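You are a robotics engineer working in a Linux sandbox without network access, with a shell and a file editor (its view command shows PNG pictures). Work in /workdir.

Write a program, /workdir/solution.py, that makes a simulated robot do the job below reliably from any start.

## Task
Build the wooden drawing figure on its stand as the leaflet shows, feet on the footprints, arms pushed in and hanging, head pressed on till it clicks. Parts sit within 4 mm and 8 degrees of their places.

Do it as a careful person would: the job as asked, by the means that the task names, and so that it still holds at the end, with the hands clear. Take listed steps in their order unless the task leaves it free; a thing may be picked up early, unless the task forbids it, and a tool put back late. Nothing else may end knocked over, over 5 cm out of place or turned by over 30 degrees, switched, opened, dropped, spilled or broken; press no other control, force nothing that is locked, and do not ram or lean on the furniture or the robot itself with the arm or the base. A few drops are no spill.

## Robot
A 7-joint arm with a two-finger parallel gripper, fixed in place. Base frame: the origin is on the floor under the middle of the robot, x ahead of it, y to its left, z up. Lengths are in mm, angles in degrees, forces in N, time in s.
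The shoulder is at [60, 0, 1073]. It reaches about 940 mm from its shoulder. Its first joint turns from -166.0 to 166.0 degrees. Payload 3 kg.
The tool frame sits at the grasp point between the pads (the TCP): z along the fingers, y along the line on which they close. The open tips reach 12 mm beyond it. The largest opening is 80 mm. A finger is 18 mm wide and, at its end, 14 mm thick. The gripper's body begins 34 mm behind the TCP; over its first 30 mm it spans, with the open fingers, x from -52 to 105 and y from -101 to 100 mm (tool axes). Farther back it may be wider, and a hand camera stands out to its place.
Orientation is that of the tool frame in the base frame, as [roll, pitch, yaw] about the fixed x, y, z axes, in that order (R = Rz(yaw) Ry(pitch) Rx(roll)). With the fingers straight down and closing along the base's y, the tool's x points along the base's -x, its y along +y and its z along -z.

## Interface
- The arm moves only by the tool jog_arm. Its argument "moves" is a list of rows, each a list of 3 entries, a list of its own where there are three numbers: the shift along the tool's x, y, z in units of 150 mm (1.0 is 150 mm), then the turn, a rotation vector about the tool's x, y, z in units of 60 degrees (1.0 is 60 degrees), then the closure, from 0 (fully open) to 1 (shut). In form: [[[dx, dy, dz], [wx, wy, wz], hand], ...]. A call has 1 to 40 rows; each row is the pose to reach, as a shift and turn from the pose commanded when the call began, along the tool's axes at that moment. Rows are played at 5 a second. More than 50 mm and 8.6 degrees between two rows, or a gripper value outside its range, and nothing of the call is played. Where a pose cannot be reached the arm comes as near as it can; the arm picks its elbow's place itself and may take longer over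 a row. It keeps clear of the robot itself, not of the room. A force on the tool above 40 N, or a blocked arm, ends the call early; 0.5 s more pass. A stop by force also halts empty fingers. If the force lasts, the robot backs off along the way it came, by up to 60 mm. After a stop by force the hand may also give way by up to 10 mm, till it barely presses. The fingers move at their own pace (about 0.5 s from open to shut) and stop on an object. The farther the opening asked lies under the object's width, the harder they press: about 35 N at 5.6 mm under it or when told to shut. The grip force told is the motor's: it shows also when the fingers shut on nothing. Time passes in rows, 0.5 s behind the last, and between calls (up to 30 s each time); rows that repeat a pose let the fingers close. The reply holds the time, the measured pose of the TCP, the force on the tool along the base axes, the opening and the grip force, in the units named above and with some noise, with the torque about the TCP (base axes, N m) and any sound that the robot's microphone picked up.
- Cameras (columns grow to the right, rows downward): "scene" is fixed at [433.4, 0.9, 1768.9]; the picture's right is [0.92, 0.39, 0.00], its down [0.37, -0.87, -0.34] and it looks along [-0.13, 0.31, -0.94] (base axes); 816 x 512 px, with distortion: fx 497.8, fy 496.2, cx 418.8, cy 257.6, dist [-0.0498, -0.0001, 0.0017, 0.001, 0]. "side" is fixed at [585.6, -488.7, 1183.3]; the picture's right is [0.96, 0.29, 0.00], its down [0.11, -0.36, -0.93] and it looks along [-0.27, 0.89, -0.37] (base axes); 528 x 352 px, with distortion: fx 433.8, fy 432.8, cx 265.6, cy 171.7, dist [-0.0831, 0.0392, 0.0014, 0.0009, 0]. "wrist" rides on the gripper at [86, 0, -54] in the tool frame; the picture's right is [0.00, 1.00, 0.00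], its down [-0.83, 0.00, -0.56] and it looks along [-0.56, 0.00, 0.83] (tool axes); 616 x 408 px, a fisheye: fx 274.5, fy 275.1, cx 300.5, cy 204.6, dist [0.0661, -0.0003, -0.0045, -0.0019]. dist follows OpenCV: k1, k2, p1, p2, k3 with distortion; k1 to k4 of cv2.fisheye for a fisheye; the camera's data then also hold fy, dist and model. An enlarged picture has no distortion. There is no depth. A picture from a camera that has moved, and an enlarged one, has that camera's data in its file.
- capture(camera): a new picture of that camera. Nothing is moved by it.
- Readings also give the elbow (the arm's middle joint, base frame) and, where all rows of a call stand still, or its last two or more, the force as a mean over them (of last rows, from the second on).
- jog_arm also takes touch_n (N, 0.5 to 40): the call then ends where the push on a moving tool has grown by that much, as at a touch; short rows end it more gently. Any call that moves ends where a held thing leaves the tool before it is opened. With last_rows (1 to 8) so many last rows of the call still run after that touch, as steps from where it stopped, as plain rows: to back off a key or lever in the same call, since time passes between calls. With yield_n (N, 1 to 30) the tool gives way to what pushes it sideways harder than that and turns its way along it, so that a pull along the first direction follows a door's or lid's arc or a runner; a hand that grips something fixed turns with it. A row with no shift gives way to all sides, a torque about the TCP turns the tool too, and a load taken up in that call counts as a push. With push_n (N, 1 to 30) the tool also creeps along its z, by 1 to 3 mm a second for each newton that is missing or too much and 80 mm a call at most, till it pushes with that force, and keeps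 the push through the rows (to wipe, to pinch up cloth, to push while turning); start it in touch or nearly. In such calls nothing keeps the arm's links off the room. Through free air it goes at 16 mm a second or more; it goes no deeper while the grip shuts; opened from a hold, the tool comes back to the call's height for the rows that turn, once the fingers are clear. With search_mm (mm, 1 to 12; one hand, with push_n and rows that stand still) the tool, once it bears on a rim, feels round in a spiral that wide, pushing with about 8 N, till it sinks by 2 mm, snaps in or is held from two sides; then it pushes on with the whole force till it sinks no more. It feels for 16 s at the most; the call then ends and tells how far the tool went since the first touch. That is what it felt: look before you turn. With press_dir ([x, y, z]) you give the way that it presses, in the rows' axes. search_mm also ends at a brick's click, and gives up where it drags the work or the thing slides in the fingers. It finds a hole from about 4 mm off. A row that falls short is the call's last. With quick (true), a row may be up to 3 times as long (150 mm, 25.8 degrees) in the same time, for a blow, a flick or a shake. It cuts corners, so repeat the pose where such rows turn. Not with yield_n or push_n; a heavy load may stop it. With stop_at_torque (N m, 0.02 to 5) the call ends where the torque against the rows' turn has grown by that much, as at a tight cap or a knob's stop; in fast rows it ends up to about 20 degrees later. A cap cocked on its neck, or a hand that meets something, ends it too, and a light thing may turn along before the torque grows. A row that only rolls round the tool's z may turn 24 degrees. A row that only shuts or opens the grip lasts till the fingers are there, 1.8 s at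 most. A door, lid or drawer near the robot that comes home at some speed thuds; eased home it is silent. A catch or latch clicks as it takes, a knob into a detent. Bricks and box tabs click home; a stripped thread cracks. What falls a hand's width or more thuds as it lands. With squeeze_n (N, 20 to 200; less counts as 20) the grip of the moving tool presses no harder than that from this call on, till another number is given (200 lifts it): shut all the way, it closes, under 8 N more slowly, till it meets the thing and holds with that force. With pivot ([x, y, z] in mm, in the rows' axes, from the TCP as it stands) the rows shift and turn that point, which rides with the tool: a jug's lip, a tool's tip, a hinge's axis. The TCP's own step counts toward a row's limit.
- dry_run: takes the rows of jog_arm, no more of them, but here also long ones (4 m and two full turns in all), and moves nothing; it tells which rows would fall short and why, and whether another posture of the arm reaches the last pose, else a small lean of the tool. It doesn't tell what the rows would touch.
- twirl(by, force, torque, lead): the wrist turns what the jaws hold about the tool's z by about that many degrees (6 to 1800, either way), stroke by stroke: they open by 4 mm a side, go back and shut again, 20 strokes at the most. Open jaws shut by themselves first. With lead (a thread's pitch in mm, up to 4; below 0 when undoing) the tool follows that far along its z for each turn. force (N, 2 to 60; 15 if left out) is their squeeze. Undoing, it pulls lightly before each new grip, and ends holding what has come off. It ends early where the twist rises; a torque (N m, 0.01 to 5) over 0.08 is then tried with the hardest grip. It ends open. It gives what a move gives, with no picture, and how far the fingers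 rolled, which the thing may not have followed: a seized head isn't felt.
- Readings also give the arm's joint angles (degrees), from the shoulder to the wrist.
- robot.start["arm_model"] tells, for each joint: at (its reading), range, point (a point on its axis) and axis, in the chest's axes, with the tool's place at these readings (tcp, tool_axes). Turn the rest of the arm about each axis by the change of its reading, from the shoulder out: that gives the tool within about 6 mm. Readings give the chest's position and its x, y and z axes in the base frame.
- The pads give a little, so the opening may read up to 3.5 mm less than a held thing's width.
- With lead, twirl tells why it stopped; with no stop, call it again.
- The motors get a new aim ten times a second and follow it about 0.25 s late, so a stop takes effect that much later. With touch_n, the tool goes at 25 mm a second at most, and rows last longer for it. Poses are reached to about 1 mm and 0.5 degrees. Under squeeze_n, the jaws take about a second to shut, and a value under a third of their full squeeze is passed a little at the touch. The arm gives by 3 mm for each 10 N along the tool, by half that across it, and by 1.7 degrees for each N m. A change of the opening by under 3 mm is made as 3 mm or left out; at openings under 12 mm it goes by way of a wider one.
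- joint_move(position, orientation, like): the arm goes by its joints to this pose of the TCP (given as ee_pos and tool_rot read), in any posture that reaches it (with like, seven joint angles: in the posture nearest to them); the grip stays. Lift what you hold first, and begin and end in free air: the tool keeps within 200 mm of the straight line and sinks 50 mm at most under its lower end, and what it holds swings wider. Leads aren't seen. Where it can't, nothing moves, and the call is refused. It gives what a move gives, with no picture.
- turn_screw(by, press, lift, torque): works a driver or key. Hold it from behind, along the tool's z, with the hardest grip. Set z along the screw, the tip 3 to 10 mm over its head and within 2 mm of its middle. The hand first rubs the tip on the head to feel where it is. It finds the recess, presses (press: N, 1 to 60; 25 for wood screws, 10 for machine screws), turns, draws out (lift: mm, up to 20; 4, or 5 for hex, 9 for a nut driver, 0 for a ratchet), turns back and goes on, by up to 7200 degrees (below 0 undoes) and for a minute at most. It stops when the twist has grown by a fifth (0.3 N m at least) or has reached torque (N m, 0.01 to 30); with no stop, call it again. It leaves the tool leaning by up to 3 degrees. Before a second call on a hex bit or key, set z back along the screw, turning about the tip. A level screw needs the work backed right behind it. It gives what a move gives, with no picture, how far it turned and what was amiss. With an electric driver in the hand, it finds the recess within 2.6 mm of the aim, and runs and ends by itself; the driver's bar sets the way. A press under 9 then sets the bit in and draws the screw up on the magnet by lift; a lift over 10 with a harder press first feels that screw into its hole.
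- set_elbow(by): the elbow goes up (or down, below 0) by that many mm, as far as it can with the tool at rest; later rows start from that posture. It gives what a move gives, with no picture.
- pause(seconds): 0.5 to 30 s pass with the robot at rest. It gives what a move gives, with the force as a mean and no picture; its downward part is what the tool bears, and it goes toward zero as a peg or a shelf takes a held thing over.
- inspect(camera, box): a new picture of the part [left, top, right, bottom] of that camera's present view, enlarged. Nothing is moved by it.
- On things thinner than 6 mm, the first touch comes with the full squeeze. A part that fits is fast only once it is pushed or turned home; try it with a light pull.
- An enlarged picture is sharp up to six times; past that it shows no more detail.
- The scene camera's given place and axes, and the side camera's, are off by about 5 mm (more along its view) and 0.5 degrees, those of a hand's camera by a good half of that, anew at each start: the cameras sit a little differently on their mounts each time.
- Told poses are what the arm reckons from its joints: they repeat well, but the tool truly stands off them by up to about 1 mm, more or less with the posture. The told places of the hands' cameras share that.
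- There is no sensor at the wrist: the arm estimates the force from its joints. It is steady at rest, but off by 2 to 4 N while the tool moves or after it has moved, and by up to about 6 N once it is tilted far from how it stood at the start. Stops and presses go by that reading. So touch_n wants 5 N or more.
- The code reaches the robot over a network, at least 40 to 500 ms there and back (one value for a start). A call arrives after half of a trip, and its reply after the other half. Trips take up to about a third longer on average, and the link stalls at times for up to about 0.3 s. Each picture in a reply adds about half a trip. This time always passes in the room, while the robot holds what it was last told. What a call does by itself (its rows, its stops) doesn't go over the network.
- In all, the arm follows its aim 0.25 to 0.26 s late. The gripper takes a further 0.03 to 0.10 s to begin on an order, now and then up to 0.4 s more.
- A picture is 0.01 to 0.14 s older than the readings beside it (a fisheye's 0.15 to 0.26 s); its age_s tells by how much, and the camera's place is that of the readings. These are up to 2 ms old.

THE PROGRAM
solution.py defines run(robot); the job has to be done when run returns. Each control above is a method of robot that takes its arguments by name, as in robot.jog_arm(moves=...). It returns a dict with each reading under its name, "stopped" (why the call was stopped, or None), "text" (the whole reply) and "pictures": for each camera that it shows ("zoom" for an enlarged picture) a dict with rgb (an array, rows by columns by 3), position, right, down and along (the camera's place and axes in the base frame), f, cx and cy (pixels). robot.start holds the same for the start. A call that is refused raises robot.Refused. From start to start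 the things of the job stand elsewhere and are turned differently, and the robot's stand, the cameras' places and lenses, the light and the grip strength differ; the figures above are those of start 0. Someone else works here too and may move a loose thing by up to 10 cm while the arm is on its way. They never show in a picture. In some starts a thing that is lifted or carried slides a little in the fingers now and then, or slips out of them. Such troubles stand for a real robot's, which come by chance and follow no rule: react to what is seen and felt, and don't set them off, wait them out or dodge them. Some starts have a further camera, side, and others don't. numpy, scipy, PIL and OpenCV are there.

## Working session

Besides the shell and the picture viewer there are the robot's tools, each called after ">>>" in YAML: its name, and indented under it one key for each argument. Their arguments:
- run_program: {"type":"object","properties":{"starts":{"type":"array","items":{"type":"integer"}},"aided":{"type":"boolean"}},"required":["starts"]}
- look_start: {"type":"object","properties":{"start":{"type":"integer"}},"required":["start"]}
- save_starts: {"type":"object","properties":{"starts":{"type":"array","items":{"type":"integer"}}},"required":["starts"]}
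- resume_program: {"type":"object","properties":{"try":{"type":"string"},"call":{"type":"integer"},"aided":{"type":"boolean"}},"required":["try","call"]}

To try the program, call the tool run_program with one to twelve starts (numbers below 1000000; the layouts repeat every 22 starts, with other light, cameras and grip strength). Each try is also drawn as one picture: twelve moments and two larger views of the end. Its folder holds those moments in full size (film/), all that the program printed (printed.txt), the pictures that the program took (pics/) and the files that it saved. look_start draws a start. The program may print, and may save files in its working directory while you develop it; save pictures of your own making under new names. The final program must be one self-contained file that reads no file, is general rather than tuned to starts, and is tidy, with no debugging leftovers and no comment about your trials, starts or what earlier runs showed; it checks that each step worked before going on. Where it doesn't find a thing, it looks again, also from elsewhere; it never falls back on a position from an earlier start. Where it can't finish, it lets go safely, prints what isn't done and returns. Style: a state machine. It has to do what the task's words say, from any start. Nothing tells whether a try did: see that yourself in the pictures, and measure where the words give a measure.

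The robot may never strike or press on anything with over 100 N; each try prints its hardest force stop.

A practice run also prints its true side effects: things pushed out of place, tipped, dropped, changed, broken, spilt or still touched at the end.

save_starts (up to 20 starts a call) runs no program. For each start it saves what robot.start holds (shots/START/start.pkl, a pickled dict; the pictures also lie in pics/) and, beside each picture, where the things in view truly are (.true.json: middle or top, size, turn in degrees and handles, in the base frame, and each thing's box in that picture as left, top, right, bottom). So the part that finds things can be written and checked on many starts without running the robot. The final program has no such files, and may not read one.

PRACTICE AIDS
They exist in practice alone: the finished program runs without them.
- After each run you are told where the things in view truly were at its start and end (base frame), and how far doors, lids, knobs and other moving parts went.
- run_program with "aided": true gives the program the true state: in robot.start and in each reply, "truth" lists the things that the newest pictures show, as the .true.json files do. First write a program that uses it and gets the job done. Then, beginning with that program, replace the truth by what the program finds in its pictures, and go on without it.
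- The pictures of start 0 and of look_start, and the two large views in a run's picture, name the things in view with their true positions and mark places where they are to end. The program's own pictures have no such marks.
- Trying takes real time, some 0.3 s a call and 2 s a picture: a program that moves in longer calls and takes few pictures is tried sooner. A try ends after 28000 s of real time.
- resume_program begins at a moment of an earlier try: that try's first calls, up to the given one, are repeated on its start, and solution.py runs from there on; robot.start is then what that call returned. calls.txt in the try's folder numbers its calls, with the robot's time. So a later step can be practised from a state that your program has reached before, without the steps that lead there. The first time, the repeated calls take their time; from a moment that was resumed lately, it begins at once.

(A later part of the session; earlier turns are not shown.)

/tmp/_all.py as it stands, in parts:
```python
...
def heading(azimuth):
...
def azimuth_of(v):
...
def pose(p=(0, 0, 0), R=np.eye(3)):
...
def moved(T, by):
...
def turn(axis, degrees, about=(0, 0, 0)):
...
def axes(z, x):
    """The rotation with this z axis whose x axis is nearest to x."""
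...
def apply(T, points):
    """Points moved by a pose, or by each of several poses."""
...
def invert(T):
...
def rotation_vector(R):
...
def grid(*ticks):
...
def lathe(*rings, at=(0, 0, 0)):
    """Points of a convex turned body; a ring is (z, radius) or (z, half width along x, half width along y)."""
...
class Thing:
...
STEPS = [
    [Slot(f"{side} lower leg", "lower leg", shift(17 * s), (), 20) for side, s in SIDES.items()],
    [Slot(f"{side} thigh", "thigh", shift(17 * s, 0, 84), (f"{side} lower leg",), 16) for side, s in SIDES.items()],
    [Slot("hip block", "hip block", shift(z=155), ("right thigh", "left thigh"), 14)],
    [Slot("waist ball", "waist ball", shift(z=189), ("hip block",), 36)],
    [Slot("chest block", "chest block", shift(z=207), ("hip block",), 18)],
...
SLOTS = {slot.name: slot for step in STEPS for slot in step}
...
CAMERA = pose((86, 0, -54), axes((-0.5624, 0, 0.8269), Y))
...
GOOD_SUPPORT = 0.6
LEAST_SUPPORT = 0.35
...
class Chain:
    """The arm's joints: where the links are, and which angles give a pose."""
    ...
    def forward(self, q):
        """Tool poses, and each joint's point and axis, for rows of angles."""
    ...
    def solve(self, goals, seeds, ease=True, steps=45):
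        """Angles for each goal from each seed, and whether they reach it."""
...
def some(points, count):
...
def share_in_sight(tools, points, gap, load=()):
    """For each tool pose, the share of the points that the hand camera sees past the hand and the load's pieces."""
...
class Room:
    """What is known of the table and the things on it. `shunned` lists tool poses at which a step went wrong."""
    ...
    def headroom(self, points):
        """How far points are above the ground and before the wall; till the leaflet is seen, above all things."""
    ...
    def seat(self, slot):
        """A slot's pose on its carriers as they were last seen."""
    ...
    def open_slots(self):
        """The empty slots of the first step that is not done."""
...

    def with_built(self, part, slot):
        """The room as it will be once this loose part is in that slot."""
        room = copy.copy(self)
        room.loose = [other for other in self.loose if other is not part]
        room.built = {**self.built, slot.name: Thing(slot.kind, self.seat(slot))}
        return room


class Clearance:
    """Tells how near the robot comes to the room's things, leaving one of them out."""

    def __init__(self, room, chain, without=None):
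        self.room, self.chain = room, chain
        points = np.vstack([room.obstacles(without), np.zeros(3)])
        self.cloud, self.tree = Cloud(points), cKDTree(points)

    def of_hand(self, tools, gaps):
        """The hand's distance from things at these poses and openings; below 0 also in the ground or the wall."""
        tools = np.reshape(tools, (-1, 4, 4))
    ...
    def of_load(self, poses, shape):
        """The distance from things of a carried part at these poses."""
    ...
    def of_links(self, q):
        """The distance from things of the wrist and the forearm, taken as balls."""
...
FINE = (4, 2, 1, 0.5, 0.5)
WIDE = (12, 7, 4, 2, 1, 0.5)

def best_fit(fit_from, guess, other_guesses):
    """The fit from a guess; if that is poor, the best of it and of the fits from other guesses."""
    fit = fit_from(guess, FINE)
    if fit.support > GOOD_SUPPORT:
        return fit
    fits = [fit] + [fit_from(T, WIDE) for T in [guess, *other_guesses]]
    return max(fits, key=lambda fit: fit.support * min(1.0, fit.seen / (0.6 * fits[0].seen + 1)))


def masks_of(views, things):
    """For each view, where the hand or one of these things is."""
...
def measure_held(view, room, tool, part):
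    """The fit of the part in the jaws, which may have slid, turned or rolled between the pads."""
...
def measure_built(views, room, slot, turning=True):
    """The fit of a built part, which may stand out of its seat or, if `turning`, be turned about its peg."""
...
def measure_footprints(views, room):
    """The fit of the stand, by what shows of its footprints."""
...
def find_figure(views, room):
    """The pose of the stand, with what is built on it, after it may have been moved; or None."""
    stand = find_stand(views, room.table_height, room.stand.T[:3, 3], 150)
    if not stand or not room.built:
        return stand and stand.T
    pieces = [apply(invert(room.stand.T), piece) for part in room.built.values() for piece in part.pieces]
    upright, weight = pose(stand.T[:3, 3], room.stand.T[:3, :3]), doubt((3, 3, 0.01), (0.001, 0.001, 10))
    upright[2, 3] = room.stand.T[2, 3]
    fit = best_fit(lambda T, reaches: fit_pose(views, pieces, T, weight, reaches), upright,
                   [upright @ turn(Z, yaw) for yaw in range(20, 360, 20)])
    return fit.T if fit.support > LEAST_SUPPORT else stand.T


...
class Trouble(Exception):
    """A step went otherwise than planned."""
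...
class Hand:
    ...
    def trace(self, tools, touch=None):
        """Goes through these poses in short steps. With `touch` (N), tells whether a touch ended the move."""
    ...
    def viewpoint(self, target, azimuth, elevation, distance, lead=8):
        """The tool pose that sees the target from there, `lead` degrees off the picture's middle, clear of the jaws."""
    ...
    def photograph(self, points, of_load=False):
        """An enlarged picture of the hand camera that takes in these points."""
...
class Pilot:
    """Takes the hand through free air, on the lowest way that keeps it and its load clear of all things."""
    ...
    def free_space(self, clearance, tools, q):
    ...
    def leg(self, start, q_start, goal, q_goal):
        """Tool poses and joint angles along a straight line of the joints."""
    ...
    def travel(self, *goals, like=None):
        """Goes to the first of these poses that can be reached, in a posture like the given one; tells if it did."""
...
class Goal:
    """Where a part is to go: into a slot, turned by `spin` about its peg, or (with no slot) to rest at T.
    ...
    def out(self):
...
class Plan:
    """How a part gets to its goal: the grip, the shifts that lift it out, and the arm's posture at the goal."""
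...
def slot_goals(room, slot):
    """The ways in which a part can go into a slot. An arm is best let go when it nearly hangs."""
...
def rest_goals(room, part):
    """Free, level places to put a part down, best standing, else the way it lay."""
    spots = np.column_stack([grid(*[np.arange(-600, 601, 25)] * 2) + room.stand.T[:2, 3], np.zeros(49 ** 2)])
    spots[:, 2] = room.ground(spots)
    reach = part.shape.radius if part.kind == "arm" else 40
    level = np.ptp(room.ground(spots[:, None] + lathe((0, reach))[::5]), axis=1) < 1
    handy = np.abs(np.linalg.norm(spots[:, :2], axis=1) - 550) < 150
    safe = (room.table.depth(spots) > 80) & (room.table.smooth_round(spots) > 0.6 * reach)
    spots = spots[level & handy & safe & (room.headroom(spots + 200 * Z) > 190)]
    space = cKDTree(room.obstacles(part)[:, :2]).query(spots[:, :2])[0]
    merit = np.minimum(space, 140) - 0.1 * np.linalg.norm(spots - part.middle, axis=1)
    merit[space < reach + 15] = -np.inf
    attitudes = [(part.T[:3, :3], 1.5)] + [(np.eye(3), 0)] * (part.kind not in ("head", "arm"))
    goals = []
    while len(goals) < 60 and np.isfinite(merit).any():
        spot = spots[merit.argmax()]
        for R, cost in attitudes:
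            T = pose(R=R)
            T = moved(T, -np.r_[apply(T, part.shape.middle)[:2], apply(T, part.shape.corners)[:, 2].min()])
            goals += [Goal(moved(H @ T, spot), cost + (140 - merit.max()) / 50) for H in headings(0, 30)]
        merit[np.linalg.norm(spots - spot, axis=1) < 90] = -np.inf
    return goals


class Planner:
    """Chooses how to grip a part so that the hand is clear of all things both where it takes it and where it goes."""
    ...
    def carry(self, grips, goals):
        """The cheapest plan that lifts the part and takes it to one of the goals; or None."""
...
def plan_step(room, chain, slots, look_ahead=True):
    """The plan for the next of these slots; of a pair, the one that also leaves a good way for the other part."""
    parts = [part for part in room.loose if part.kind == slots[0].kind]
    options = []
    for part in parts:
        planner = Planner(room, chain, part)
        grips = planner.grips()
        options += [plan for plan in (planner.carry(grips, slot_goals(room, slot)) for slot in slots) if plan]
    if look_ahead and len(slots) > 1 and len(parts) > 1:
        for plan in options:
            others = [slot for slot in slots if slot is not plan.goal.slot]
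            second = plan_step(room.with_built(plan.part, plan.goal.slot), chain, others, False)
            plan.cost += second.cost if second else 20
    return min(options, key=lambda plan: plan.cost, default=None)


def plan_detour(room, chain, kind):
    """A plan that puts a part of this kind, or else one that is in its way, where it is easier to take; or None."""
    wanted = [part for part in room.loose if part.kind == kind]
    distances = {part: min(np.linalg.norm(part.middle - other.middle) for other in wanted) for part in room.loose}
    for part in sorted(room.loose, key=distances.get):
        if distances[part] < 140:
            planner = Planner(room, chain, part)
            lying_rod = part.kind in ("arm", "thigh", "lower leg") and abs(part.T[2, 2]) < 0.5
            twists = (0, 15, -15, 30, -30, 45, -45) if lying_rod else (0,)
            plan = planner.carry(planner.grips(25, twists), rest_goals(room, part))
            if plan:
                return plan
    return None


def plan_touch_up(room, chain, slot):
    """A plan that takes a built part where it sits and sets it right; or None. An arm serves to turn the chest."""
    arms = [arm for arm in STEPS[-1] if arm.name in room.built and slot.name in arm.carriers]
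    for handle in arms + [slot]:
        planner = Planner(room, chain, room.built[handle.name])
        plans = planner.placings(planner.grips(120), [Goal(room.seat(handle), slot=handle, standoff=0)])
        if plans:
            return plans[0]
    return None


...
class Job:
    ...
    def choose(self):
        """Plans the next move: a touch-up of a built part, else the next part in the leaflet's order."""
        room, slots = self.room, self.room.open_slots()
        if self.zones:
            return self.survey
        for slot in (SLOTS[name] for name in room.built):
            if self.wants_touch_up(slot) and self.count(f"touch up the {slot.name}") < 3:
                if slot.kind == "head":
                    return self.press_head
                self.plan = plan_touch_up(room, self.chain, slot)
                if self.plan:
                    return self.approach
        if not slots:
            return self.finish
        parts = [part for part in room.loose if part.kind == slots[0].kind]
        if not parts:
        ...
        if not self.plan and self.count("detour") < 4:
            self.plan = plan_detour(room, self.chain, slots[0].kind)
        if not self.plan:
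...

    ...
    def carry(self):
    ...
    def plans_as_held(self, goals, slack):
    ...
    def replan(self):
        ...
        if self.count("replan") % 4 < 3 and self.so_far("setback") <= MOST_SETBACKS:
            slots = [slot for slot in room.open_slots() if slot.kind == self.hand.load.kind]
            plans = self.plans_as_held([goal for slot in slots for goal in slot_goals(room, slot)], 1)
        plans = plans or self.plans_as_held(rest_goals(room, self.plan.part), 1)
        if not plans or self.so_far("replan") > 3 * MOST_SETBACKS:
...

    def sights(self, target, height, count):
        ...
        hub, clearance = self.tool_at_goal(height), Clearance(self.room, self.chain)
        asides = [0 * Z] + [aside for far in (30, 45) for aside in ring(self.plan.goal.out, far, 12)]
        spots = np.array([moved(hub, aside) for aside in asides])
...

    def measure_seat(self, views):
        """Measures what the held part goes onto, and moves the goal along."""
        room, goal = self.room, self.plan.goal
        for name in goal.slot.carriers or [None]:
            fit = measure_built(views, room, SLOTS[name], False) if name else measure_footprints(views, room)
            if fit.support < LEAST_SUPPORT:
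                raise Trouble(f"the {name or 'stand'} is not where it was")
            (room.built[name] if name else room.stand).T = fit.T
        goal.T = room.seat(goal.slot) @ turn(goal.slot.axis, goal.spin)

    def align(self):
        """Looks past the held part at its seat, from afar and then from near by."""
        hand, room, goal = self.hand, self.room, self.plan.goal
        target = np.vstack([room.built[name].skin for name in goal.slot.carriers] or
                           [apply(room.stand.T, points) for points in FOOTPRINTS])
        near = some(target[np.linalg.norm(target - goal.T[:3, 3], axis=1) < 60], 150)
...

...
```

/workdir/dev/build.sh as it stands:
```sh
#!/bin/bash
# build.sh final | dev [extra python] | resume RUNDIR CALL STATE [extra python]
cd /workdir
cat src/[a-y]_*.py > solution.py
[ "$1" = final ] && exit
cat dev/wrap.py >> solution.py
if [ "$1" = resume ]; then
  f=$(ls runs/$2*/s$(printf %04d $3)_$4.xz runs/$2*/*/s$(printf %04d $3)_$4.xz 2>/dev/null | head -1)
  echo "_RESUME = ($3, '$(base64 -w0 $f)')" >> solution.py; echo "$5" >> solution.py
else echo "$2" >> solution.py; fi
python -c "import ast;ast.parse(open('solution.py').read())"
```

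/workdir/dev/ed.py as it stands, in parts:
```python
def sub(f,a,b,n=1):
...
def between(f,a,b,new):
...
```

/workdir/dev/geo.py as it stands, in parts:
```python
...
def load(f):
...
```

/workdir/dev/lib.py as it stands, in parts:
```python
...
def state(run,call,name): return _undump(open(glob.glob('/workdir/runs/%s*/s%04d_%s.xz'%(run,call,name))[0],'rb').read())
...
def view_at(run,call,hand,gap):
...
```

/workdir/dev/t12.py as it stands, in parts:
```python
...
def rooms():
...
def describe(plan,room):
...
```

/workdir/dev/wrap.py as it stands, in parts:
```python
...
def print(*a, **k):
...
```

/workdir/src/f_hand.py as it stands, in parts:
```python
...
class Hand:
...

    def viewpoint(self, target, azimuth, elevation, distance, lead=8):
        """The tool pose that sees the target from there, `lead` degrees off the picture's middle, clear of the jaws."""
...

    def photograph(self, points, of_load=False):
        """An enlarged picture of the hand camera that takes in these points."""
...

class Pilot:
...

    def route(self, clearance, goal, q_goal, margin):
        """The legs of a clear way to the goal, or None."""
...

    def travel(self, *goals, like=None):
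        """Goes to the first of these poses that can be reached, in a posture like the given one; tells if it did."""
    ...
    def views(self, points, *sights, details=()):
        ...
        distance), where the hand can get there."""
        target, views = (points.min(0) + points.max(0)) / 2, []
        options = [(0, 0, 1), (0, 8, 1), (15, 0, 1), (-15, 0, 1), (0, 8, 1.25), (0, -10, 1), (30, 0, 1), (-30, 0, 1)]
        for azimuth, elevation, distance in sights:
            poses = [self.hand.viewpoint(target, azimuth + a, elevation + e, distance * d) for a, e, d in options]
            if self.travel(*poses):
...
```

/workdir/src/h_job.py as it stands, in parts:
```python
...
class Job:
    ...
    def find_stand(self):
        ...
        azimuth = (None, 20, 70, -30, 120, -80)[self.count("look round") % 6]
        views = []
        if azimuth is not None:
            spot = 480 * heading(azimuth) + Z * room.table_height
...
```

View /tmp/m.png

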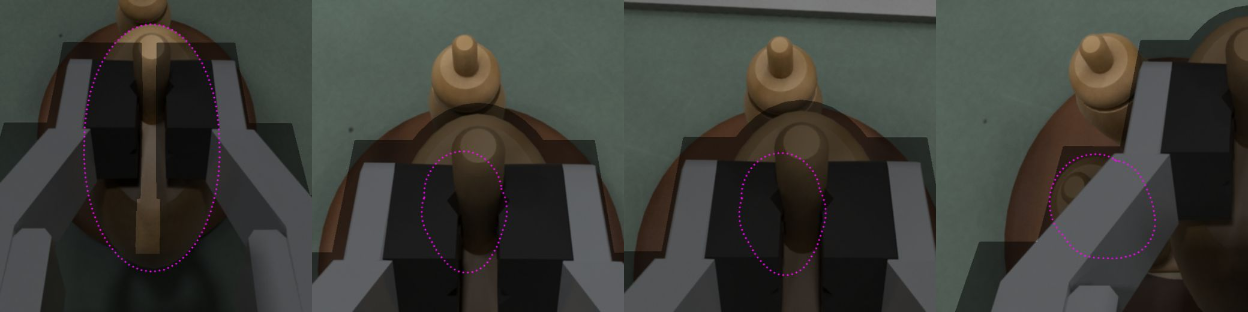

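```bash
cd /workdir/dev && cat > s14.py <<'E'
from t12 import *
def mk(run,call,name,start):
    d=state(run,call,name); h=object.__new__(Hand); h.chain=Chain(pickle.load(open(f'../shots/{start}/start.pkl','rb'))); vars(h.chain).update(d['chain']); vars(h).update(d['hand']); return d,h,Pilot(h,d['room'])
if __name__=='__main__':
  for call in (719,803,924):
    d,h,P=mk('032_start8',call,'recover',8); plan=d['plan']; room=d['room']
    goal=moved(plan.goal.T@invert(h.load.T),plan.goal.out*plan.goal.standoff); cl=Clearance(room,h.chain)
    (q,),(ok,)=h.chain.solve(goal,[plan.q],ease=False,steps=20)
    print(call,'from',h.q.round(),h.at[:3,3].round(),'to',q.round(),goal[:3,3].round(),ok,'space',P.free_space(cl,np.array([h.at,goal]),np.array([h.q,q])))
    ends,q_ends=np.array([h.at,goal]),np.array([h.q,q]); low,high=np.sort(ends[:,2,3])
    for level in high+np.array([0,50,120,230,380]):
        raised=np.array([moved(T,Z*max(0,level-T[2,3])) for T in ends]); qr,ok=h.chain.solve(raised,q_ends,ease=False,steps=20)
        t,qq=P.leg(raised[0],qr[0],raised[1],qr[1])
        print('   ',level.round(),ok,'hand',cl.of_hand(t,h.gap).min().round(),'links',cl.of_links(qq).min().round(),'load',cl.of_load(t@h.load.T,h.load.shape).min().round(),'zmin',t[:,2,3].min().round(),'wall',room.headroom(t[:,:3,3]).min().round())
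E
python s14.py
```

```text
719 from [ -34.   30.   22.  112.  -37.   32. -193.] [ 692. -153.  881.] to [ 34.  41. -10.  71. -62. 111. -62.] [ 706.   98. 1113.] True space [24.94 30.  ]
    1113.0 [False  True] hand -2.0 links 284.0 load 23.0 zmin 1052.0 wall 304.0
    1163.0 [False  True] hand 30.0 links 283.0 load 58.0 zmin 1102.0 wall 353.0
    1233.0 [False  True] hand 30.0 links 280.0 load 58.0 zmin 1170.0 wall 363.0
    1343.0 [False  True] hand 30.0 links 268.0 load 58.0 zmin 1271.0 wall 346.0
    1493.0 [False False] hand 30.0 links 349.0 load 58.0 zmin 1422.0 wall 346.0
803 from [-26.  34.   0. 114.   5.  23. -13.] [ 636. -272.  814.] to [ 19.  49.  -0.  53. -10.  87.  19.] [ 774.  201. 1004.] True space [30. 30.]
    1004.0 [ True  True] hand -23.0 links 234.0 load -2.0 zmin 1004.0 wall 255.0
    1054.0 [ True  True] hand 11.0 links 230.0 load -1.0 zmin 1054.0 wall 299.0
    1124.0 [ True False] hand 30.0 links 226.0 load 58.0 zmin 1124.0 wall 278.0
    1234.0 [ True False] hand 30.0 links 363.0 load 58.0 zmin 1228.0 wall 316.0
    1384.0 [False False] hand 30.0 links -69.0 load 58.0 zmin 1336.0 wall 315.0
924 from [  -9.   23.    1.  118.   -1.   38. -164.] [654. -83. 882.] to [ 21.  58.  -2.  36. -16.  93.  22.] [ 799.  201. 1020.] True space [19.96 30.  ]
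    1020.0 [ True  True] hand -25.0 links 230.0 load -1.0 zmin 1020.0 wall 271.0
    1070.0 [ True False] hand 22.0 links 236.0 load -2.0 zmin 1070.0 wall 289.0
    1140.0 [ True False] hand 30.0 links 265.0 load 56.0 zmin 1140.0 wall 294.0
    1250.0 [ True False] hand 30.0 links 232.0 load 58.0 zmin 1250.0 wall 285.0
    1400.0 [False False] hand 30.0 links 232.0 load 58.0 zmin 1369.0 wall 295.0
```

```bash
cd /workdir/dev && cat ed.py && cat > p1.py <<'E'
from ed import *
# ---- viewpoint / views
between(H,'    def viewpoint(self','    def photograph(self','''    def viewpoint(self, points, azimuth, elevation, distance):
        """The tool pose that sees the points from there, aimed off them so that the jaws and their load hide little."""
        along = -turn(np.cross(heading(azimuth), Z), elevation)[:3, :3] @ heading(azimuth)
        straight = pose((points.min(0) + points.max(0)) / 2 - distance * along, axes(along, heading(azimuth - 90)))
        aims = grid((8, 18), (0, 20, -20, 32, -32)) if self.load else np.array([(8, 0)])
        tools = np.array([straight @ turn(X, lead) @ turn(Y, swerve) @ invert(CAMERA) for lead, swerve in aims])
        shares = share_in_sight(tools, some(points, 200), self.gap, self.load.pieces if self.load else ())
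        return tools[np.argmax(shares - np.linalg.norm(aims, axis=1) / 400)]

''')
sub(H,'''        target, views = (points.min(0) + points.max(0)) / 2, []
''','''        views = []
''')
sub(H,'self.hand.viewpoint(target, azimuth','self.hand.viewpoint(points, azimuth')
# ---- route
between(H,'    def route(self','    def travel(self','''    def stopover(self, end, q, q_other, level):
        """A pose at this level above one end of a way, with its posture; or None. If need be, it is drawn in towards
        the robot and turned part way to the posture at the other end."""
        shares = np.array([[0], [0.15], [0.3], [0.5]])
        seeds = q + shares * (q_other - q)
        tools = self.chain.forward(seeds)[0]
        tools[:, :3, 3] = end[:3, 3] + (level - end[2, 3]) * (Z - 2 * shares * heading(azimuth_of(end[:3, 3])))
        postures, reached = self.chain.solve(tools, seeds, ease=False, steps=20)
        return (tools[reached][0], postures[reached][0]) if reached.any() else None

    def route(self, clearance, goal, q_goal, margin):
        """The legs of a clear way to the goal, or None."""
        ends, q_ends = np.array([self.hand.at, goal]), np.array([self.hand.q, q_goal])
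        space_at_ends = self.free_space(clearance, ends, q_ends)
        if space_at_ends[1] < 0:
            return None
        low, high = np.sort(ends[:, 2, 3])
        for level in np.r_[np.arange(low, high - 20, 45), high + np.array([0, 25, 50, 80, 120, 170, 230, 300, 380])]:
            stops = [self.stopover(ends[i], q_ends[i], q_ends[1 - i], level) for i in (0, 1) if level > ends[i, 2, 3] + 1]
            stops = [(ends[0], q_ends[0]), *filter(None, stops), (goal, q_goal)]
            legs = [self.leg(*a, *b) for a, b in zip(stops, stops[1:])]
            tools, q = (np.concatenate(column) for column in zip(*legs))
            from_ends = np.linalg.norm(tools[:, None, :3, 3] - ends[:, :3, 3], axis=2)
            wanted = np.minimum(margin, (space_at_ends - 1.5 + 0.1 * from_ends).min(1))
            if np.all(self.free_space(clearance, tools, q) >= wanted):
                return legs
        return None

''')
E
python p1.py && cat > s15.py <<'E'
from s14 import *
for call in (719,803,924):
    d,h,P=mk('032_start8',call,'recover',8); plan=d['plan']; room=d['room']
    goal=moved(plan.goal.T@invert(h.load.T),plan.goal.out*plan.goal.standoff); cl=Clearance(room,h.chain)
    (q,),(ok,)=h.chain.solve(goal,[plan.q],ease=False,steps=20)
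    legs=P.route(cl,goal,q,18); print(call,legs and [(t[-1][:3,3].round().tolist(),qq[-1].round().tolist()) for t,qq in legs])
# viewpoint
pts=np.array([400,300,762.])+lathe((0,190),(150,150))
for run,call,st in (('032_start3',None,3),('032_start5',None,5),('032_start8',388,8),('032_start7',175,7)):
  for f in sorted(glob.glob('../runs/%s/s*_recover.xz'%run))[:4]:
    d,h,P=mk(run,int(f.split('/')[-1][1:5]),'recover',st)
    if not h.load: continue
    T=h.viewpoint(pts,200,60,520); loc=apply(invert(T@CAMERA),(pts.min(0)+pts.max(0))/2); core=np.array([400,300,762.])+lathe((0,75),(250,40))
    print(f[8:],h.load.kind,'dir',np.degrees(np.arctan2(loc[:2],loc[2])).round(),'share',share_in_sight(T[None],pts,h.gap,h.load.pieces),share_in_sight(T[None],core,h.gap,h.load.pieces))
h.load=None; T=h.viewpoint(pts,200,60,520); loc=apply(invert(T@CAMERA),(pts.min(0)+pts.max(0))/2); print(np.degrees(np.arctan2(loc[:2],loc[2])))
az,el,lead=200,60,8; target=(pts.min(0)+pts.max(0))/2
place = target + 520 * turn(np.cross(heading(az), Z), el)[:3, :3] @ heading(az); along = -turn(np.cross(heading(az), Z), el - lead)[:3, :3] @ heading(az)
print(np.abs(pose(place, axes(along, heading(az - 90))) @ invert(CAMERA)-T).max())
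E
python s15.py
```

```text
def sub(f,a,b,n=1):
    f='/workdir/'+f; s=open(f).read(); assert s.count(a)>=1,(f,a[:70]); open(f,'w').write(s.replace(a,b) if n==0 else s.replace(a,b,n))
def between(f,a,b,new):
    f='/workdir/'+f; s=open(f).read(); i=s.index(a); j=s.index(b,i); open(f,'w').write(s[:i]+new+s[j:])
A,B,C,D,E,T,H,G,J,W='src/a_head.py src/b_chain.py src/c_vision.py src/d_find.py src/e_room.py src/e_tell.py src/f_hand.py src/g_plan.py src/h_job.py dev/wrap.py'.split()
719 [([617.0, -137.0, 1138.0], [-34.0, -2.0, 25.0, 113.0, -20.0, 63.0, -195.0]), ([706.0, 98.0, 1138.0], [34.0, 40.0, -11.0, 70.0, -63.0, 112.0, -64.0]), ([706.0, 98.0, 1113.0], [34.0, 41.0, -10.0, 71.0, -62.0, 111.0, -62.0])]
803 [([636.0, -272.0, 1124.0], [-24.0, 9.0, -1.0, 102.0, 3.0, 61.0, -10.0]), ([739.0, 192.0, 1124.0], [17.0, 37.0, 1.0, 57.0, -8.0, 94.0, 18.0]), ([774.0, 201.0, 1004.0], [19.0, 49.0, -0.0, 53.0, -10.0, 87.0, 19.0])]
924 [([654.0, -83.0, 1100.0], [-9.0, 7.0, 1.0, 106.0, -0.0, 66.0, -165.0]), ([776.0, 195.0, 1100.0], [20.0, 50.0, -2.0, 39.0, -14.0, 98.0, -5.0]), ([799.0, 201.0, 1020.0], [21.0, 58.0, -2.0, 36.0, -16.0, 93.0, 22.0])]
032_start5/s0727_recover.xz arm dir [32.  9.] share [0.86] [1.]
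032_start8/s0388_recover.xz hip block dir [-32.   9.] share [0.89] [1.]
032_start8/s0417_recover.xz hip block dir [-32.   9.] share [0.89] [1.]
032_start8/s0448_recover.xz hip block dir [-32.   9.] share [0.89] [1.]
032_start8/s0477_recover.xz hip block dir [-32.   9.] share [0.89] [1.]
032_start7/s0175_recover.xz lower leg dir [-32.   9.] share [0.84] [1.]
[0. 8.]
22.766581525733727
```

```bash
cd /workdir/dev && cat > p2.py <<'E'
from ed import *
sub(H,'turn(X, lead)','turn(X, -lead)')
sub(H,'''            stops = [self.stopover(ends[i], q_ends[i], q_ends[1 - i], level) for i in (0, 1) if level > ends[i, 2, 3] + 1]
''','''            lower = np.flatnonzero(ends[:, 2, 3] < level - 1)
            stops = [self.stopover(ends[i], q_ends[i], q_ends[1 - i], level) for i in lower]
''')
# ---- find_figure fallback
sub(T,'''    return fit.T if fit.support > LEAST_SUPPORT else stand.T
''','''    if fit.support > LEAST_SUPPORT:
        return fit.T
    return stand.T if np.linalg.norm((stand.T - room.stand.T)[:2, 3]) > 4 else room.stand.T
''')
# ---- measure_held
sub(T,'''def best_fit(fit_from, guess, other_guesses):
    """The fit from a guess; if that is poor, the best of it and of the fits from other guesses."""
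    fit = fit_from(guess, FINE)
    if fit.support > GOOD_SUPPORT:
''','''def best_fit(fit_from, guess, other_guesses, enough=GOOD_SUPPORT):
    """The fit from a guess; if that is poor, the best of it and of the fits from other guesses."""
    fit = fit_from(guess, FINE)
    if fit.support > enough:
''')
# ---- detours
between(G,'def plan_detour(','def plan_touch_up(','''def detours(room, chain, kind):
    """Plans that put a part of this kind, or else one that is in its way, down elsewhere."""
    wanted = [part for part in room.loose if part.kind == kind]
    distances = {part: min(np.linalg.norm(part.middle - other.middle) for other in wanted) for part in room.loose}
    for part in sorted((part for part in room.loose if distances[part] < 140), key=distances.get):
        planner = Planner(room, chain, part)
        lying_rod = part.kind in ("arm", "thigh", "lower leg") and abs(part.T[2, 2]) < 0.5
        grips = planner.grips(25, (0, 15, -15, 30, -30, 45, -45) if lying_rod else (0,))
        goals = rest_goals(room, part)
        while plan := planner.carry(grips, goals):
            yield plan
            goals = [goal for goal in goals if np.trace(goal.T[:3, :3].T @ plan.goal.T[:3, :3]) < 1.5]


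def plan_detour(room, chain, slots):
    """The first detour after which one of the slots can be filled; else the first of all; else None."""
    first = None
    for plan in detours(room, chain, slots[0].kind):
        if plan_step(room.after(plan), chain, slots, False):
            return plan
        first = first or plan
    return first


''')
sub(G,'room.with_built(plan.part, plan.goal.slot)','room.after(plan)')
sub(G,'[(part.T[:3, :3], 1.5)]','[(part.T[:3, :3], 3)]')
between(E,'    def with_built(self','\n\nclass Clearance','''    def after(self, plan):
        """The room as it will be once a plan is carried out."""
        room, slot = copy.copy(self), plan.goal.slot
        room.loose = [other for other in self.loose if other is not plan.part]
        if slot:
            room.built = {**self.built, slot.name: Thing(slot.kind, self.seat(slot))}
        else:
            room.loose.append(Thing(plan.part.kind, plan.goal.T))
        return room
''')
sub(J,'plan_detour(room, self.chain, slots[0].kind)','plan_detour(room, self.chain, slots)')
# ---- replan keeps its slot
sub(J,'''            slots = [slot for slot in room.open_slots() if slot.kind == self.hand.load.kind]
            plans = self.plans_as_held([goal for slot in slots for goal in slot_goals(room, slot)], 1)
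''','''            for slot in sorted(room.open_slots(), key=lambda slot: slot is not self.plan.goal.slot):
                if slot.kind == self.hand.load.kind and not plans:
                    plans = self.plans_as_held(slot_goals(room, slot), 1)
''')
# ---- hidden carriers
between(J,'    def measure_seat(self','    def align(self','''    def measure_seat(self, views):
        """Measures what the held part goes onto, and moves the goal along. Of two carriers one may be hidden."""
        room, goal = self.room, self.plan.goal
        fits = {room.built[name]: measure_built(views, room, SLOTS[name], False) for name in goal.slot.carriers}
        fits = fits or {room.stand: measure_footprints(views, room)}
        clearest = max(fits, key=lambda thing: fits[thing].seen)
        change = (fits[clearest].T - clearest.T)[:3, 3]
        for thing, fit in fits.items():
            hidden = fit.seen < 25 and thing is not clearest
            if fit.support < LEAST_SUPPORT and not hidden:
                raise Trouble(f"the {thing.kind} is not where it was")
            thing.T = moved(thing.T, change) if hidden else fit.T
        goal.T = room.seat(goal.slot) @ turn(goal.slot.axis, goal.spin)

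''')
sub(J,'for far in (30, 45) for aside','for far in (30, 45, 65) for aside')
E
python p2.py && cat >> lib.py <<'E'
def _with_built(self,part,slot): return self.after(Plan(part,None,Goal(None,0,slot),None,0))
Room.with_built=_with_built
E
python s15.py | tail -9; cat > s16.py <<'E'
from s14 import *
d,h,P=mk('032_start7',149,'check_hold',7); room=d['room']
for call in (150,165,174,194):
    v=view_at('032_start7',call,d['hand'],17.3); part=Thing(h.load.kind,v.at@h.load.T); t=time.time()
    for k in range(4):
        fit=measure_held(v,room,v.at,part); part=Thing(part.kind,fit.T); L=invert(v.at)@fit.T
        print(v.call,k,'sup %.2f/%d'%(fit.support,fit.seen),(L-h.load.T)[:3,3],rotation_vector(L[:3,:3]@h.load.T[:3,:3].T),'%.1f'%(time.time()-t))
E
python s16.py
```

```text
924 [([654.0, -83.0, 1100.0], [-9.0, 7.0, 1.0, 106.0, -0.0, 66.0, -165.0]), ([776.0, 195.0, 1100.0], [20.0, 50.0, -2.0, 39.0, -14.0, 98.0, -5.0]), ([799.0, 201.0, 1020.0], [21.0, 58.0, -2.0, 36.0, -16.0, 93.0, 22.0])]
032_start5/s0727_recover.xz arm dir [32. -9.] share [0.9] [1.]
032_start8/s0388_recover.xz hip block dir [ 0. -8.] share [1.] [1.]
032_start8/s0417_recover.xz hip block dir [ 0. -8.] share [1.] [1.]
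032_start8/s0448_recover.xz hip block dir [ 0. -8.] share [1.] [1.]
032_start8/s0477_recover.xz hip block dir [ 0. -8.] share [1.] [1.]
032_start7/s0175_recover.xz lower leg dir [20. -9.] share [0.95] [1.]
[ 0. -8.]
2.2737367544323206e-13
151 0 sup 0.80/254 [ 1.9  -0.98  3.25] [0.77 1.98 0.05] 0.0
151 1 sup 0.88/257 [ 0.59 -1.12  5.24] [0.84 1.27 0.13] 0.0
151 2 sup 0.88/256 [ 0.58 -1.13  5.3 ] [0.84 1.36 0.1 ] 0.0
151 3 sup 0.88/256 [ 0.6  -1.13  5.32] [0.84 1.4  0.04] 0.1
165 0 sup 0.75/110 [4.75 1.84 1.12] [-0.87  3.29  2.38] 0.0
165 1 sup 0.83/111 [5.3  2.2  1.79] [-1.06  3.89 -0.71] 0.0
165 2 sup 0.83/110 [5.14 2.11 2.2 ] [-0.96  4.03 -0.75] 0.1
165 3 sup 0.85/110 [4.85 1.96 2.6 ] [-0.82  4.08 -0.37] 0.1
175 0 sup 0.67/265 [ 1.66 -0.45  5.83] [0.29 1.37 3.9 ] 0.0
175 1 sup 0.87/261 [ 0.33 -0.66  8.12] [0.43 0.77 3.88] 0.0
175 2 sup 0.88/260 [ 0.28 -0.67  8.2 ] [0.44 0.86 3.91] 0.0
175 3 sup 0.88/259 [ 0.27 -0.68  8.21] [0.45 0.87 3.93] 0.1
195 0 sup 0.60/328 [ 5.6  -0.05  2.18] [0.06 3.51 2.23] 0.0
195 1 sup 0.65/327 [ 4.19 -0.07  4.76] [0.04 2.94 1.22] 0.0
195 2 sup 0.79/312 [ 2.41 -0.1   7.12] [0.07 1.95 3.15] 0.0
195 3 sup 0.92/302 [ 1.6  -0.14  8.42] [0.08 1.55 3.24] 0.1
```

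```bash
cd /workdir/dev && cat > p3.py <<'E'
from ed import *
between(T,'def best_fit(','def masks_of(','''def best_fit(fit_from, guess, other_guesses):
    """The fit from a guess or, if that is poor, from the best of other guesses; repeated as long as it gains."""
    fits = [fit_from(guess, FINE)]
    if fits[0].support < GOOD_SUPPORT:
        fits += [fit_from(T, WIDE) for T in [guess, *other_guesses]]
    fit = max(fits, key=lambda fit: fit.support * min(1.0, fit.seen / (0.6 * fits[0].seen + 1)))
    while (again := fit_from(fit.T, FINE)).support > fit.support + 0.03:
        fit = again
    return fit


''')
E
python p3.py; python s16.py | grep ' 0 sup'; cat > s17.py <<'E'
from s14 import *
d=state('032_start7',283,'choose'); room=d['room']; ch=Chain(pickle.load(open('../shots/7/start.pkl','rb')))
t=time.time(); p=plan_detour(room,ch,room.open_slots()); print(describe(p,room),time.time()-t)
for n,room in rooms().items():
    if n not in (8,9,12): continue
    room.shunned=[]
    if not hasattr(room.table,'plain'): room.table.plain=room.table.inland
    chain=Chain(pickle.load(open(f'../shots/{n}/start.pkl','rb'))); print('== start',n)
    for step in STEPS:
        while (slots:=[s for s in step if s.name not in room.built]):
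            t=time.time(); plan=plan_step(room,chain,slots) or plan_detour(room,chain,slots)
            if not plan: print('NO PLAN',slots[0].name); room=room.with_built([p for p in room.loose if p.kind==slots[0].kind][0],slots[0]); continue
            if plan.cost>1: print('  ',describe(plan,room)[:128],'t %.1f'%(time.time()-t))
            room=room.after(plan)
E
timeout 550 python s17.py
```

```text
151 0 sup 0.87/257 [ 0.61 -1.12  5.25] [0.84 1.29 0.09] 0.0
165 0 sup 0.85/110 [5.24 2.16 1.88] [-0.97  3.89 -0.62] 0.0
175 0 sup 0.86/262 [ 0.32 -0.66  8.12] [0.43 0.77 3.81] 0.0
195 0 sup 0.91/302 [ 1.6  -0.14  8.42] [0.08 1.55 3.22] 0.1
REST lower leg  tilt  88 cost  2.95 | tcp z  57.9 lean  70 open 22/38 | pick lean 18 | place lean 70 from    8 cam up spin 0 | exit (array([ 0.,  0., 50.]), 0, False) 2.0054478645324707
== start 8
   hip block       tilt   0 cost  3.22 | tcp z  48.9 lean  70 open 7/23 | pick lean 70 | place lean 70 from -180 cam up spin 180 |  t 6.2
   head            tilt  77 cost  3.02 | tcp z  34.4 lean  80 open 31/47 | pick lean 15 | place lean 80 from -178 cam up spin 195 | t 1.2
   left arm        tilt  89 cost  4.65 | tcp z -77.0 lean 100 open 14/30 | pick lean 11 | place lean 58 from  -67 cam up spin -45 | t 13.3
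   right arm       tilt  89 cost  2.27 | tcp z -65.0 lean  80 open 14/30 | pick lean  9 | place lean 14 from  161 cam up spin -75 | t 2.3
== start 9
   right arm       tilt  89 cost 22.56 | tcp z -41.3 lean  70 open 16/32 | pick lean 19 | place lean 27 from  116 cam up spin -45 | t 1.8
   REST arm        tilt  88 cost  4.52 | tcp z -28.1 lean  70 open 17/33 | pick lean 18 | place lean 18 from   59 cam down spin 0 | t 3.2
   left arm        tilt  88 cost  1.88 | tcp z -44.0 lean  90 open 16/32 | pick lean  2 | place lean 47 from  -70 cam up spin -45 | t 1.1
== start 12
   right thigh     tilt   0 cost  1.46 | tcp z  57.5 lean   0 open 25/41 | pick lean  0 | place lean  0 from  -98 cam - spin 165 |  t 7.8
   left thigh      tilt  97 cost  1.46 | tcp z  44.0 lean  80 open 26/42 | pick lean 17 | place lean 80 from    1 cam down spin 0 | t 1.0
   head            tilt  73 cost  1.04 | tcp z  34.9 lean  70 open 31/47 | pick lean  3 | place lean 70 from   28 cam down spin 30  t 1.0
   left arm        tilt  90 cost 22.32 | tcp z -77.0 lean 100 open 14/30 | pick lean 10 | place lean 44 from  -64 cam up spin -60 | t 3.7
   REST arm        tilt  89 cost  4.97 | tcp z -30.0 lean  90 open 17/39 | pick lean  1 | place lean  1 from   60 cam - spin 0 | ex t 3.9
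   right arm       tilt  89 cost  1.87 | tcp z -54.0 lean  80 open 14/30 | pick lean  9 | place lean 66 from -127 cam up spin 17 |  t 1.2
```

```bash
cd /workdir && dev/build.sh dev && awk 'length>120{print FILENAME": "FNR}' src/*.py
```

```text
src/f_hand.py: 57
```

>>> run_program:
  starts: [3,5,7,1,9,10]

```text
start 3: the program ran to its end; ended at 1427 s after 1046 calls; force stops 0; side effects: none; picture: runs/036_start3/film.png
truly, at the start (base frame, mm): figure stand middle [643.0, 126.0, 761.0], turned -94.0 degrees; wooden lower leg middle [698.0, 463.0, 799.0], turned -160.0 degrees; wooden thigh middle [521.0, 590.0, 791.0], turned -96.0 degrees; wooden arm middle [501.0, -211.0, 755.0], turned -160.0 degrees; wooden lower leg middle [655.0, 534.0, 799.0], turned -142.0 degrees; wooden thigh middle [582.0, 469.0, 791.0], turned 123.0 degrees; wooden arm middle [643.0, -164.0, 756.0], turned 147.0 degrees; wooden hip block middle [582.0, -179.0, 784.0], turned -99.0 degrees; wooden waist ball middle [523.0, 414.0, 758.0], turned 44.0 degrees; wooden chest block middle [668.0, -229.0, 786.0], turned -70.0 degrees; wooden head middle [735.0, -115.0, 762.0], turned 54.0 degrees; leg parts board middle [603.0, 505.0, 749.0], turned -90.0 degrees
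truly, at the end (base frame, mm): figure stand middle [643.0, 126.0, 761.0], turned -94.0 degrees; wooden lower leg middle [629.0, 110.0, 812.0], turned -93.0 degrees; wooden thigh middle [644.0, 143.0, 888.0], turned -112.0 degrees; wooden arm middle [645.0, 157.0, 954.0], turned -94.0 degrees; wooden lower leg middle [632.0, 144.0, 812.0], turned -93.0 degrees; wooden thigh middle [641.0, 109.0, 888.0], turned -161.0 degrees; wooden arm middle [641.0, 94.0, 954.0], turned 86.0 degrees; wooden hip block middle [643.0, 126.0, 952.0], turned -95.0 degrees; wooden waist ball middle [643.0, 126.0, 960.0], turned 44.0 degrees; wooden chest block middle [643.0, 126.0, 1006.0], turned 86.0 degrees; wooden head middle [643.0, 126.0, 1057.0], turned 36.0 degrees; drawing figure leaflet middle [891.0, 221.0, 873.0], turned -89.0 degrees; body parts board middle [597.0, -109.0, 820.0], turned -90.0 degrees
TROUBLES ['154 carry: the part slipped out of the fingers', '453 carry: the part slipped out of the fingers', '595 approach: something has been moved', '774 approach: something has been moved']
MISFIT {'left lower leg': [-0.0, 0.6], 'right lower leg': [-0.1, 0.4], 'left thigh': [0.3, 0.0], 'right thigh': [0.3, 0.0], 'hip block': [-0.9, 0.2], 'waist ball': [0.2, 0.0], 'chest block': [0.1, 0.3], 'head': [-0.3, 0.0], 'right arm': [-0.2, -0.2], 'left arm': [-1.0, 0.8]}
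The figure is built.

start 5: the program ran to its end; ended at 1126 s after 913 calls; force stops 0; side effects: none; picture: runs/036_start5/film.png
truly, at the start (base frame, mm): figure stand middle [506.0, -13.0, 761.0], turned -96.0 degrees; wooden lower leg middle [598.0, 330.0, 799.0], turned 84.0 degrees; wooden thigh middle [465.0, 308.0, 791.0], turned 96.0 degrees; wooden arm middle [474.0, -335.0, 756.0], turned 2.0 degrees; wooden lower leg middle [448.0, 552.0, 750.0], turned -109.0 degrees; wooden thigh middle [364.0, 377.0, 791.0], turned 71.0 degrees; wooden arm middle [612.0, -287.0, 756.0], turned 169.0 degrees; wooden hip block middle [579.0, -198.0, 784.0], turned 175.0 degrees; wooden waist ball middle [404.0, 261.0, 758.0], turned -108.0 degrees; wooden chest block middle [580.0, -369.0, 786.0], turned 48.0 degrees; wooden head middle [417.0, -294.0, 762.0], turned -74.0 degrees; leg parts board middle [503.0, 355.0, 749.0], turned -90.0 degrees; drawing figure leaflet middle [785.0, 36.0, 873.0], turned -89.0 degrees
truly, at the end (base frame, mm): figure stand middle [506.0, -13.0, 761.0], turned -96.0 degrees; wooden lower leg middle [496.0, 5.0, 812.0], turned -96.0 degrees; wooden thigh middle [505.0, -31.0, 888.0], turned -141.0 degrees; wooden arm middle [502.0, -45.0, 954.0], turned 84.0 degrees; wooden lower leg middle [493.0, -30.0, 812.0], turned -95.0 degrees; wooden thigh middle [508.0, 4.0, 888.0], turned 14.0 degrees; wooden arm middle [510.0, 19.0, 954.0], turned -97.0 degrees; wooden hip block middle [506.0, -13.0, 952.0], turned 85.0 degrees; wooden waist ball middle [506.0, -14.0, 960.0], turned -84.0 degrees; wooden chest block middle [506.0, -13.0, 1006.0], turned -96.0 degrees; wooden head middle [506.0, -13.0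, 1057.0], turned -47.0 degrees; drawing figure leaflet middle [785.0, 36.0, 873.0], turned -89.0 degrees; body parts board middle [524.0, -289.0, 820.0], turned -98.0 degrees
TROUBLES ['324 approach: the hip block is not where it was', '629 approach: something has been moved']
MISFIT {'right lower leg': [-0.7, 1.4], 'left lower leg': [-0.6, 2.3], 'right thigh': [1.6, 0.0], 'left thigh': [0.1, 0.0], 'hip block': [-1.4, -1.5], 'waist ball': [-0.3, 0.0], 'chest block': [0.1, 0.2], 'head': [-0.4, 0.0], 'left arm': [0.2, -0.3], 'right arm': [1.0, -0.1]}
The figure is built.

start 7: the program ran to its end; ended at 1159 s after 890 calls; force stops 0; side effects: none; picture: runs/036_start7/film.png
truly, at the start (base frame, mm): figure stand middle [278.0, 391.0, 761.0], turned -39.0 degrees; wooden lower leg middle [-27.0, 697.0, 799.0], turned 117.0 degrees; wooden thigh middle [69.0, 467.0, 791.0], turned -110.0 degrees; wooden arm middle [636.0, 144.0, 761.0], turned -170.0 degrees; wooden lower leg middle [65.0, 748.0, 799.0], turned -149.0 degrees; wooden thigh middle [178.0, 646.0, 791.0], turned 73.0 degrees; wooden arm middle [569.0, 201.0, 756.0], turned 139.0 degrees; wooden hip block middle [370.0, 190.0, 784.0], turned 1.0 degrees; wooden waist ball middle [114.0, 508.0, 758.0], turned 149.0 degrees; wooden chest block middle [615.0, 276.0, 786.0], turned 144.0 degrees; wooden head middle [540.0, 359.0, 762.0], turned 54.0 degrees; leg parts board middle [69.0, 642.0, 749.0], turned -45.0 degrees
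truly, at the end (base frame, mm): figure stand middle [278.0, 391.0, 761.0], turned -39.0 degrees; wooden lower leg middle [257.0, 393.0, 812.0], turned -39.0 degrees; wooden thigh middle [291.0, 381.0, 888.0], turned -134.0 degrees; wooden arm middle [253.0, 412.0, 954.0], turned -39.0 degrees; wooden lower leg middle [284.0, 371.0, 812.0], turned -39.0 degrees; wooden thigh middle [265.0, 402.0, 888.0], turned -147.0 degrees; wooden arm middle [303.0, 373.0, 954.0], turned 142.0 degrees; wooden hip block middle [278.0, 392.0, 952.0], turned -39.0 degrees; wooden waist ball middle [278.0, 392.0, 960.0], turned -91.0 degrees; wooden chest block middle [278.0, 392.0, 1006.0], turned 141.0 degrees; wooden head middle [278.0, 392.0, 1057.0], turned 48.0 degrees; drawing figure leaflet middle [520.0, 600.0, 873.0], turned -42.0 degrees
TROUBLES ['105 carry: the part slipped out of the fingers', '468 approach: something has been moved']
MISFIT {'left lower leg': [-0.1, 0.8], 'right lower leg': [-0.0, 0.4], 'left thigh': [0.1, 0.0], 'right thigh': [1.8, 0.0], 'hip block': [-1.4, -1.4], 'waist ball': [-0.1, 0.0], 'chest block': [0.4, 0.2], 'head': [-0.4, 0.0], 'right arm': [0.2, -0.2], 'left arm': [-0.9, 0.4]}
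The figure is built.

start 1: the program ran to its end; ended at 1121 s after 794 calls; force stops 0; side effects: none; picture: runs/036_start1/film.png
truly, at the start (base frame, mm): figure stand middle [395.0, 489.0, 761.0], turned -28.0 degrees; wooden lower leg middle [163.0, 815.0, 799.0], turned 68.0 degrees; wooden thigh middle [127.0, 629.0, 791.0], turned 129.0 degrees; wooden arm middle [711.0, 408.0, 756.0], turned 33.0 degrees; wooden lower leg middle [275.0, 776.0, 799.0], turned 6.0 degrees; wooden thigh middle [148.0, 740.0, 791.0], turned -123.0 degrees; wooden arm middle [687.0, 290.0, 756.0], turned -77.0 degrees; wooden hip block middle [547.0, 320.0, 784.0], turned 23.0 degrees; wooden waist ball middle [35.0, 779.0, 758.0], turned 157.0 degrees; wooden chest block middle [626.0, 138.0, 786.0], turned -71.0 degrees; wooden head middle [784.0, 294.0, 762.0], turned -95.0 degrees; leg parts board middle [175.0, 748.0, 749.0], turned -45.0 degrees
truly, at the end (base frame, mm): figure stand middle [395.0, 489.0, 761.0], turned -28.0 degrees; wooden lower leg middle [374.0, 486.0, 812.0], turned -27.0 degrees; wooden thigh middle [410.0, 481.0, 888.0], turned -138.0 degrees; wooden arm middle [469.0, 388.0, 755.0], turned 162.0 degrees; wooden lower leg middle [405.0, 470.0, 812.0], turned -27.0 degrees; wooden thigh middle [379.0, 496.0, 888.0], turned -146.0 degrees; wooden arm middle [366.0, 504.0, 954.0], turned -28.0 degrees; wooden hip block middle [395.0, 489.0, 952.0], turned 153.0 degrees; wooden waist ball middle [395.0, 489.0, 960.0], turned -60.0 degrees; wooden chest block middle [395.0, 489.0, 1006.0], turned -28.0 degrees; wooden head middle [395.0, 489.0, 1057.0], turned -53.0 degrees; body parts board middle [637.0, 287.0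, 820.0], turned -45.0 degrees; drawing figure leaflet middle [592.0, 727.0, 873.0], turned -45.0 degrees
TROUBLES ['212 carry: the part slipped out of the fingers', '520 approach: something has been moved', '639 take: the part slipped out of the fingers']
MISFIT {'left lower leg': [-1.4, -0.6], 'right lower leg': [-1.3, -0.3], 'right thigh': [0.6, 0.0], 'left thigh': [0.9, 0.0], 'hip block': [-0.1, -0.1], 'waist ball': [-0.1, 0.0], 'chest block': [0.7, -1.0], 'head': [-0.6, 0.0], 'right arm': [-0.2, 0.0]}
Not done: the left arm is not on the figure.

start 9: the program ran to its end; ended at 1177 s after 908 calls; force stops 0; side effects: none; picture: runs/036_start9/film.png
truly, at the start (base frame, mm): figure stand middle [405.0, 469.0, 761.0], turned -45.0 degrees; wooden lower leg middle [143.0, 807.0, 799.0], turned -171.0 degrees; wooden thigh middle [218.0, 735.0, 791.0], turned -45.0 degrees; wooden arm middle [616.0, 256.0, 756.0], turned 25.0 degrees; wooden lower leg middle [13.0, 662.0, 799.0], turned -20.0 degrees; wooden thigh middle [105.0, 600.0, 791.0], turned 147.0 degrees; wooden arm middle [671.0, 319.0, 756.0], turned 133.0 degrees; wooden hip block middle [528.0, 274.0, 784.0], turned -168.0 degrees; wooden waist ball middle [171.0, 479.0, 755.0], turned 14.0 degrees; wooden chest block middle [653.0, 172.0, 786.0], turned 13.0 degrees; wooden head middle [733.0, 252.0, 762.0], turned 114.0 degrees; leg parts board middle [175.0, 677.0, 749.0], turned -45.0 degrees
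truly, at the end (base frame, mm): figure stand middle [405.0, 469.0, 761.0], turned -45.0 degrees; wooden lower leg middle [409.0, 448.0, 812.0], turned -45.0 degrees; wooden thigh middle [393.0, 481.0, 888.0], turned -29.0 degrees; wooden arm middle [384.0, 491.0, 954.0], turned -44.0 degrees; wooden lower leg middle [385.0, 473.0, 812.0], turned -45.0 degrees; wooden thigh middle [418.0, 457.0, 888.0], turned 14.0 degrees; wooden arm middle [429.0, 445.0, 954.0], turned 136.0 degrees; wooden hip block middle [406.0, 469.0, 952.0], turned -45.0 degrees; wooden waist ball middle [406.0, 469.0, 960.0], turned -5.0 degrees; wooden chest block middle [406.0, 469.0, 1006.0], turned -44.0 degrees; wooden head middle [406.0, 469.0, 1057.0], turned -52.0 degrees; drawing figure leaflet middle [592.0, 656.0, 873.0], turned -45.0 degrees; body parts board middle [594.0, 254.0, 820.0], turned -40.0 degrees
TROUBLES ['750 approach: something has been moved']
MISFIT {'left lower leg': [-0.4, 1.1], 'right lower leg': [-0.3, 1.5], 'left thigh': [0.2, 0.0], 'right thigh': [1.4, 0.0], 'hip block': [-1.3, -2.6], 'waist ball': [-0.7, 0.0], 'chest block': [0.5, 1.6], 'head': [-0.3, 0.0], 'right arm': [-1.2, 0.2], 'left arm': [1.5, -1.3]}
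The figure is built.

start 10: the program ran to its end; ended at 776 s after 603 calls; force stops 0; side effects: none; picture: runs/036_start10/film.png
truly, at the start (base frame, mm): figure stand middle [306.0, 438.0, 761.0], turned -63.0 degrees; wooden lower leg middle [30.0, 622.0, 799.0], turned -46.0 degrees; wooden thigh middle [23.0, 837.0, 791.0], turned 53.0 degrees; wooden arm middle [342.0, 215.0, 755.0], turned 154.0 degrees; wooden lower leg middle [178.0, 740.0, 799.0], turned 32.0 degrees; wooden thigh middle [91.0, 677.0, 791.0], turned -170.0 degrees; wooden arm middle [425.0, 239.0, 756.0], turned -172.0 degrees; wooden hip block middle [584.0, 209.0, 784.0], turned 14.0 degrees; wooden waist ball middle [47.0, 784.0, 758.0], turned 179.0 degrees; wooden chest block middle [474.0, 152.0, 786.0], turned -80.0 degrees; wooden head middle [541.0, 267.0, 762.0], turned -54.0 degrees
truly, at the end (base frame, mm): figure stand middle [306.0, 438.0, 761.0], turned -63.0 degrees; wooden lower leg middle [288.0, 447.0, 812.0], turned -62.0 degrees; wooden thigh middle [298.0, 453.0, 888.0], turned -158.0 degrees; wooden arm middle [342.0, 215.0, 755.0], turned 154.0 degrees; wooden lower leg middle [304.0, 417.0, 812.0], turned -63.0 degrees; wooden thigh middle [314.0, 423.0, 888.0], turned -82.0 degrees; wooden arm middle [631.0, 11.0, 746.0], turned -112.0 degrees; wooden hip block middle [307.0, 438.0, 952.0], turned -62.0 degrees; wooden waist ball middle [307.0, 438.0, 960.0], turned -93.0 degrees; wooden chest block middle [307.0, 438.0, 1006.0], turned -63.0 degrees; wooden head middle [511.0, 287.0, 762.0], turned 159.0 degrees; body parts board middle [475.0, 264.0, 820.0], turned -47.0 degrees
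TROUBLES ['92 approach: something has been moved', '301 carry: the part slipped out of the fingers', '561 take: the part slipped out of the fingers']
MISFIT {'right lower leg': [0.9, 2.1], 'left lower leg': [1.0, 1.3], 'right thigh': [0.2, 0.0], 'left thigh': [-0.8, 0.0], 'hip block': [-0.7, 0.2], 'waist ball': [-0.0, 0.0], 'chest block': [0.2, -0.1]}
Not done: the head is not on the figure; the right arm is not on the figure; the left arm is not on the figure.
```

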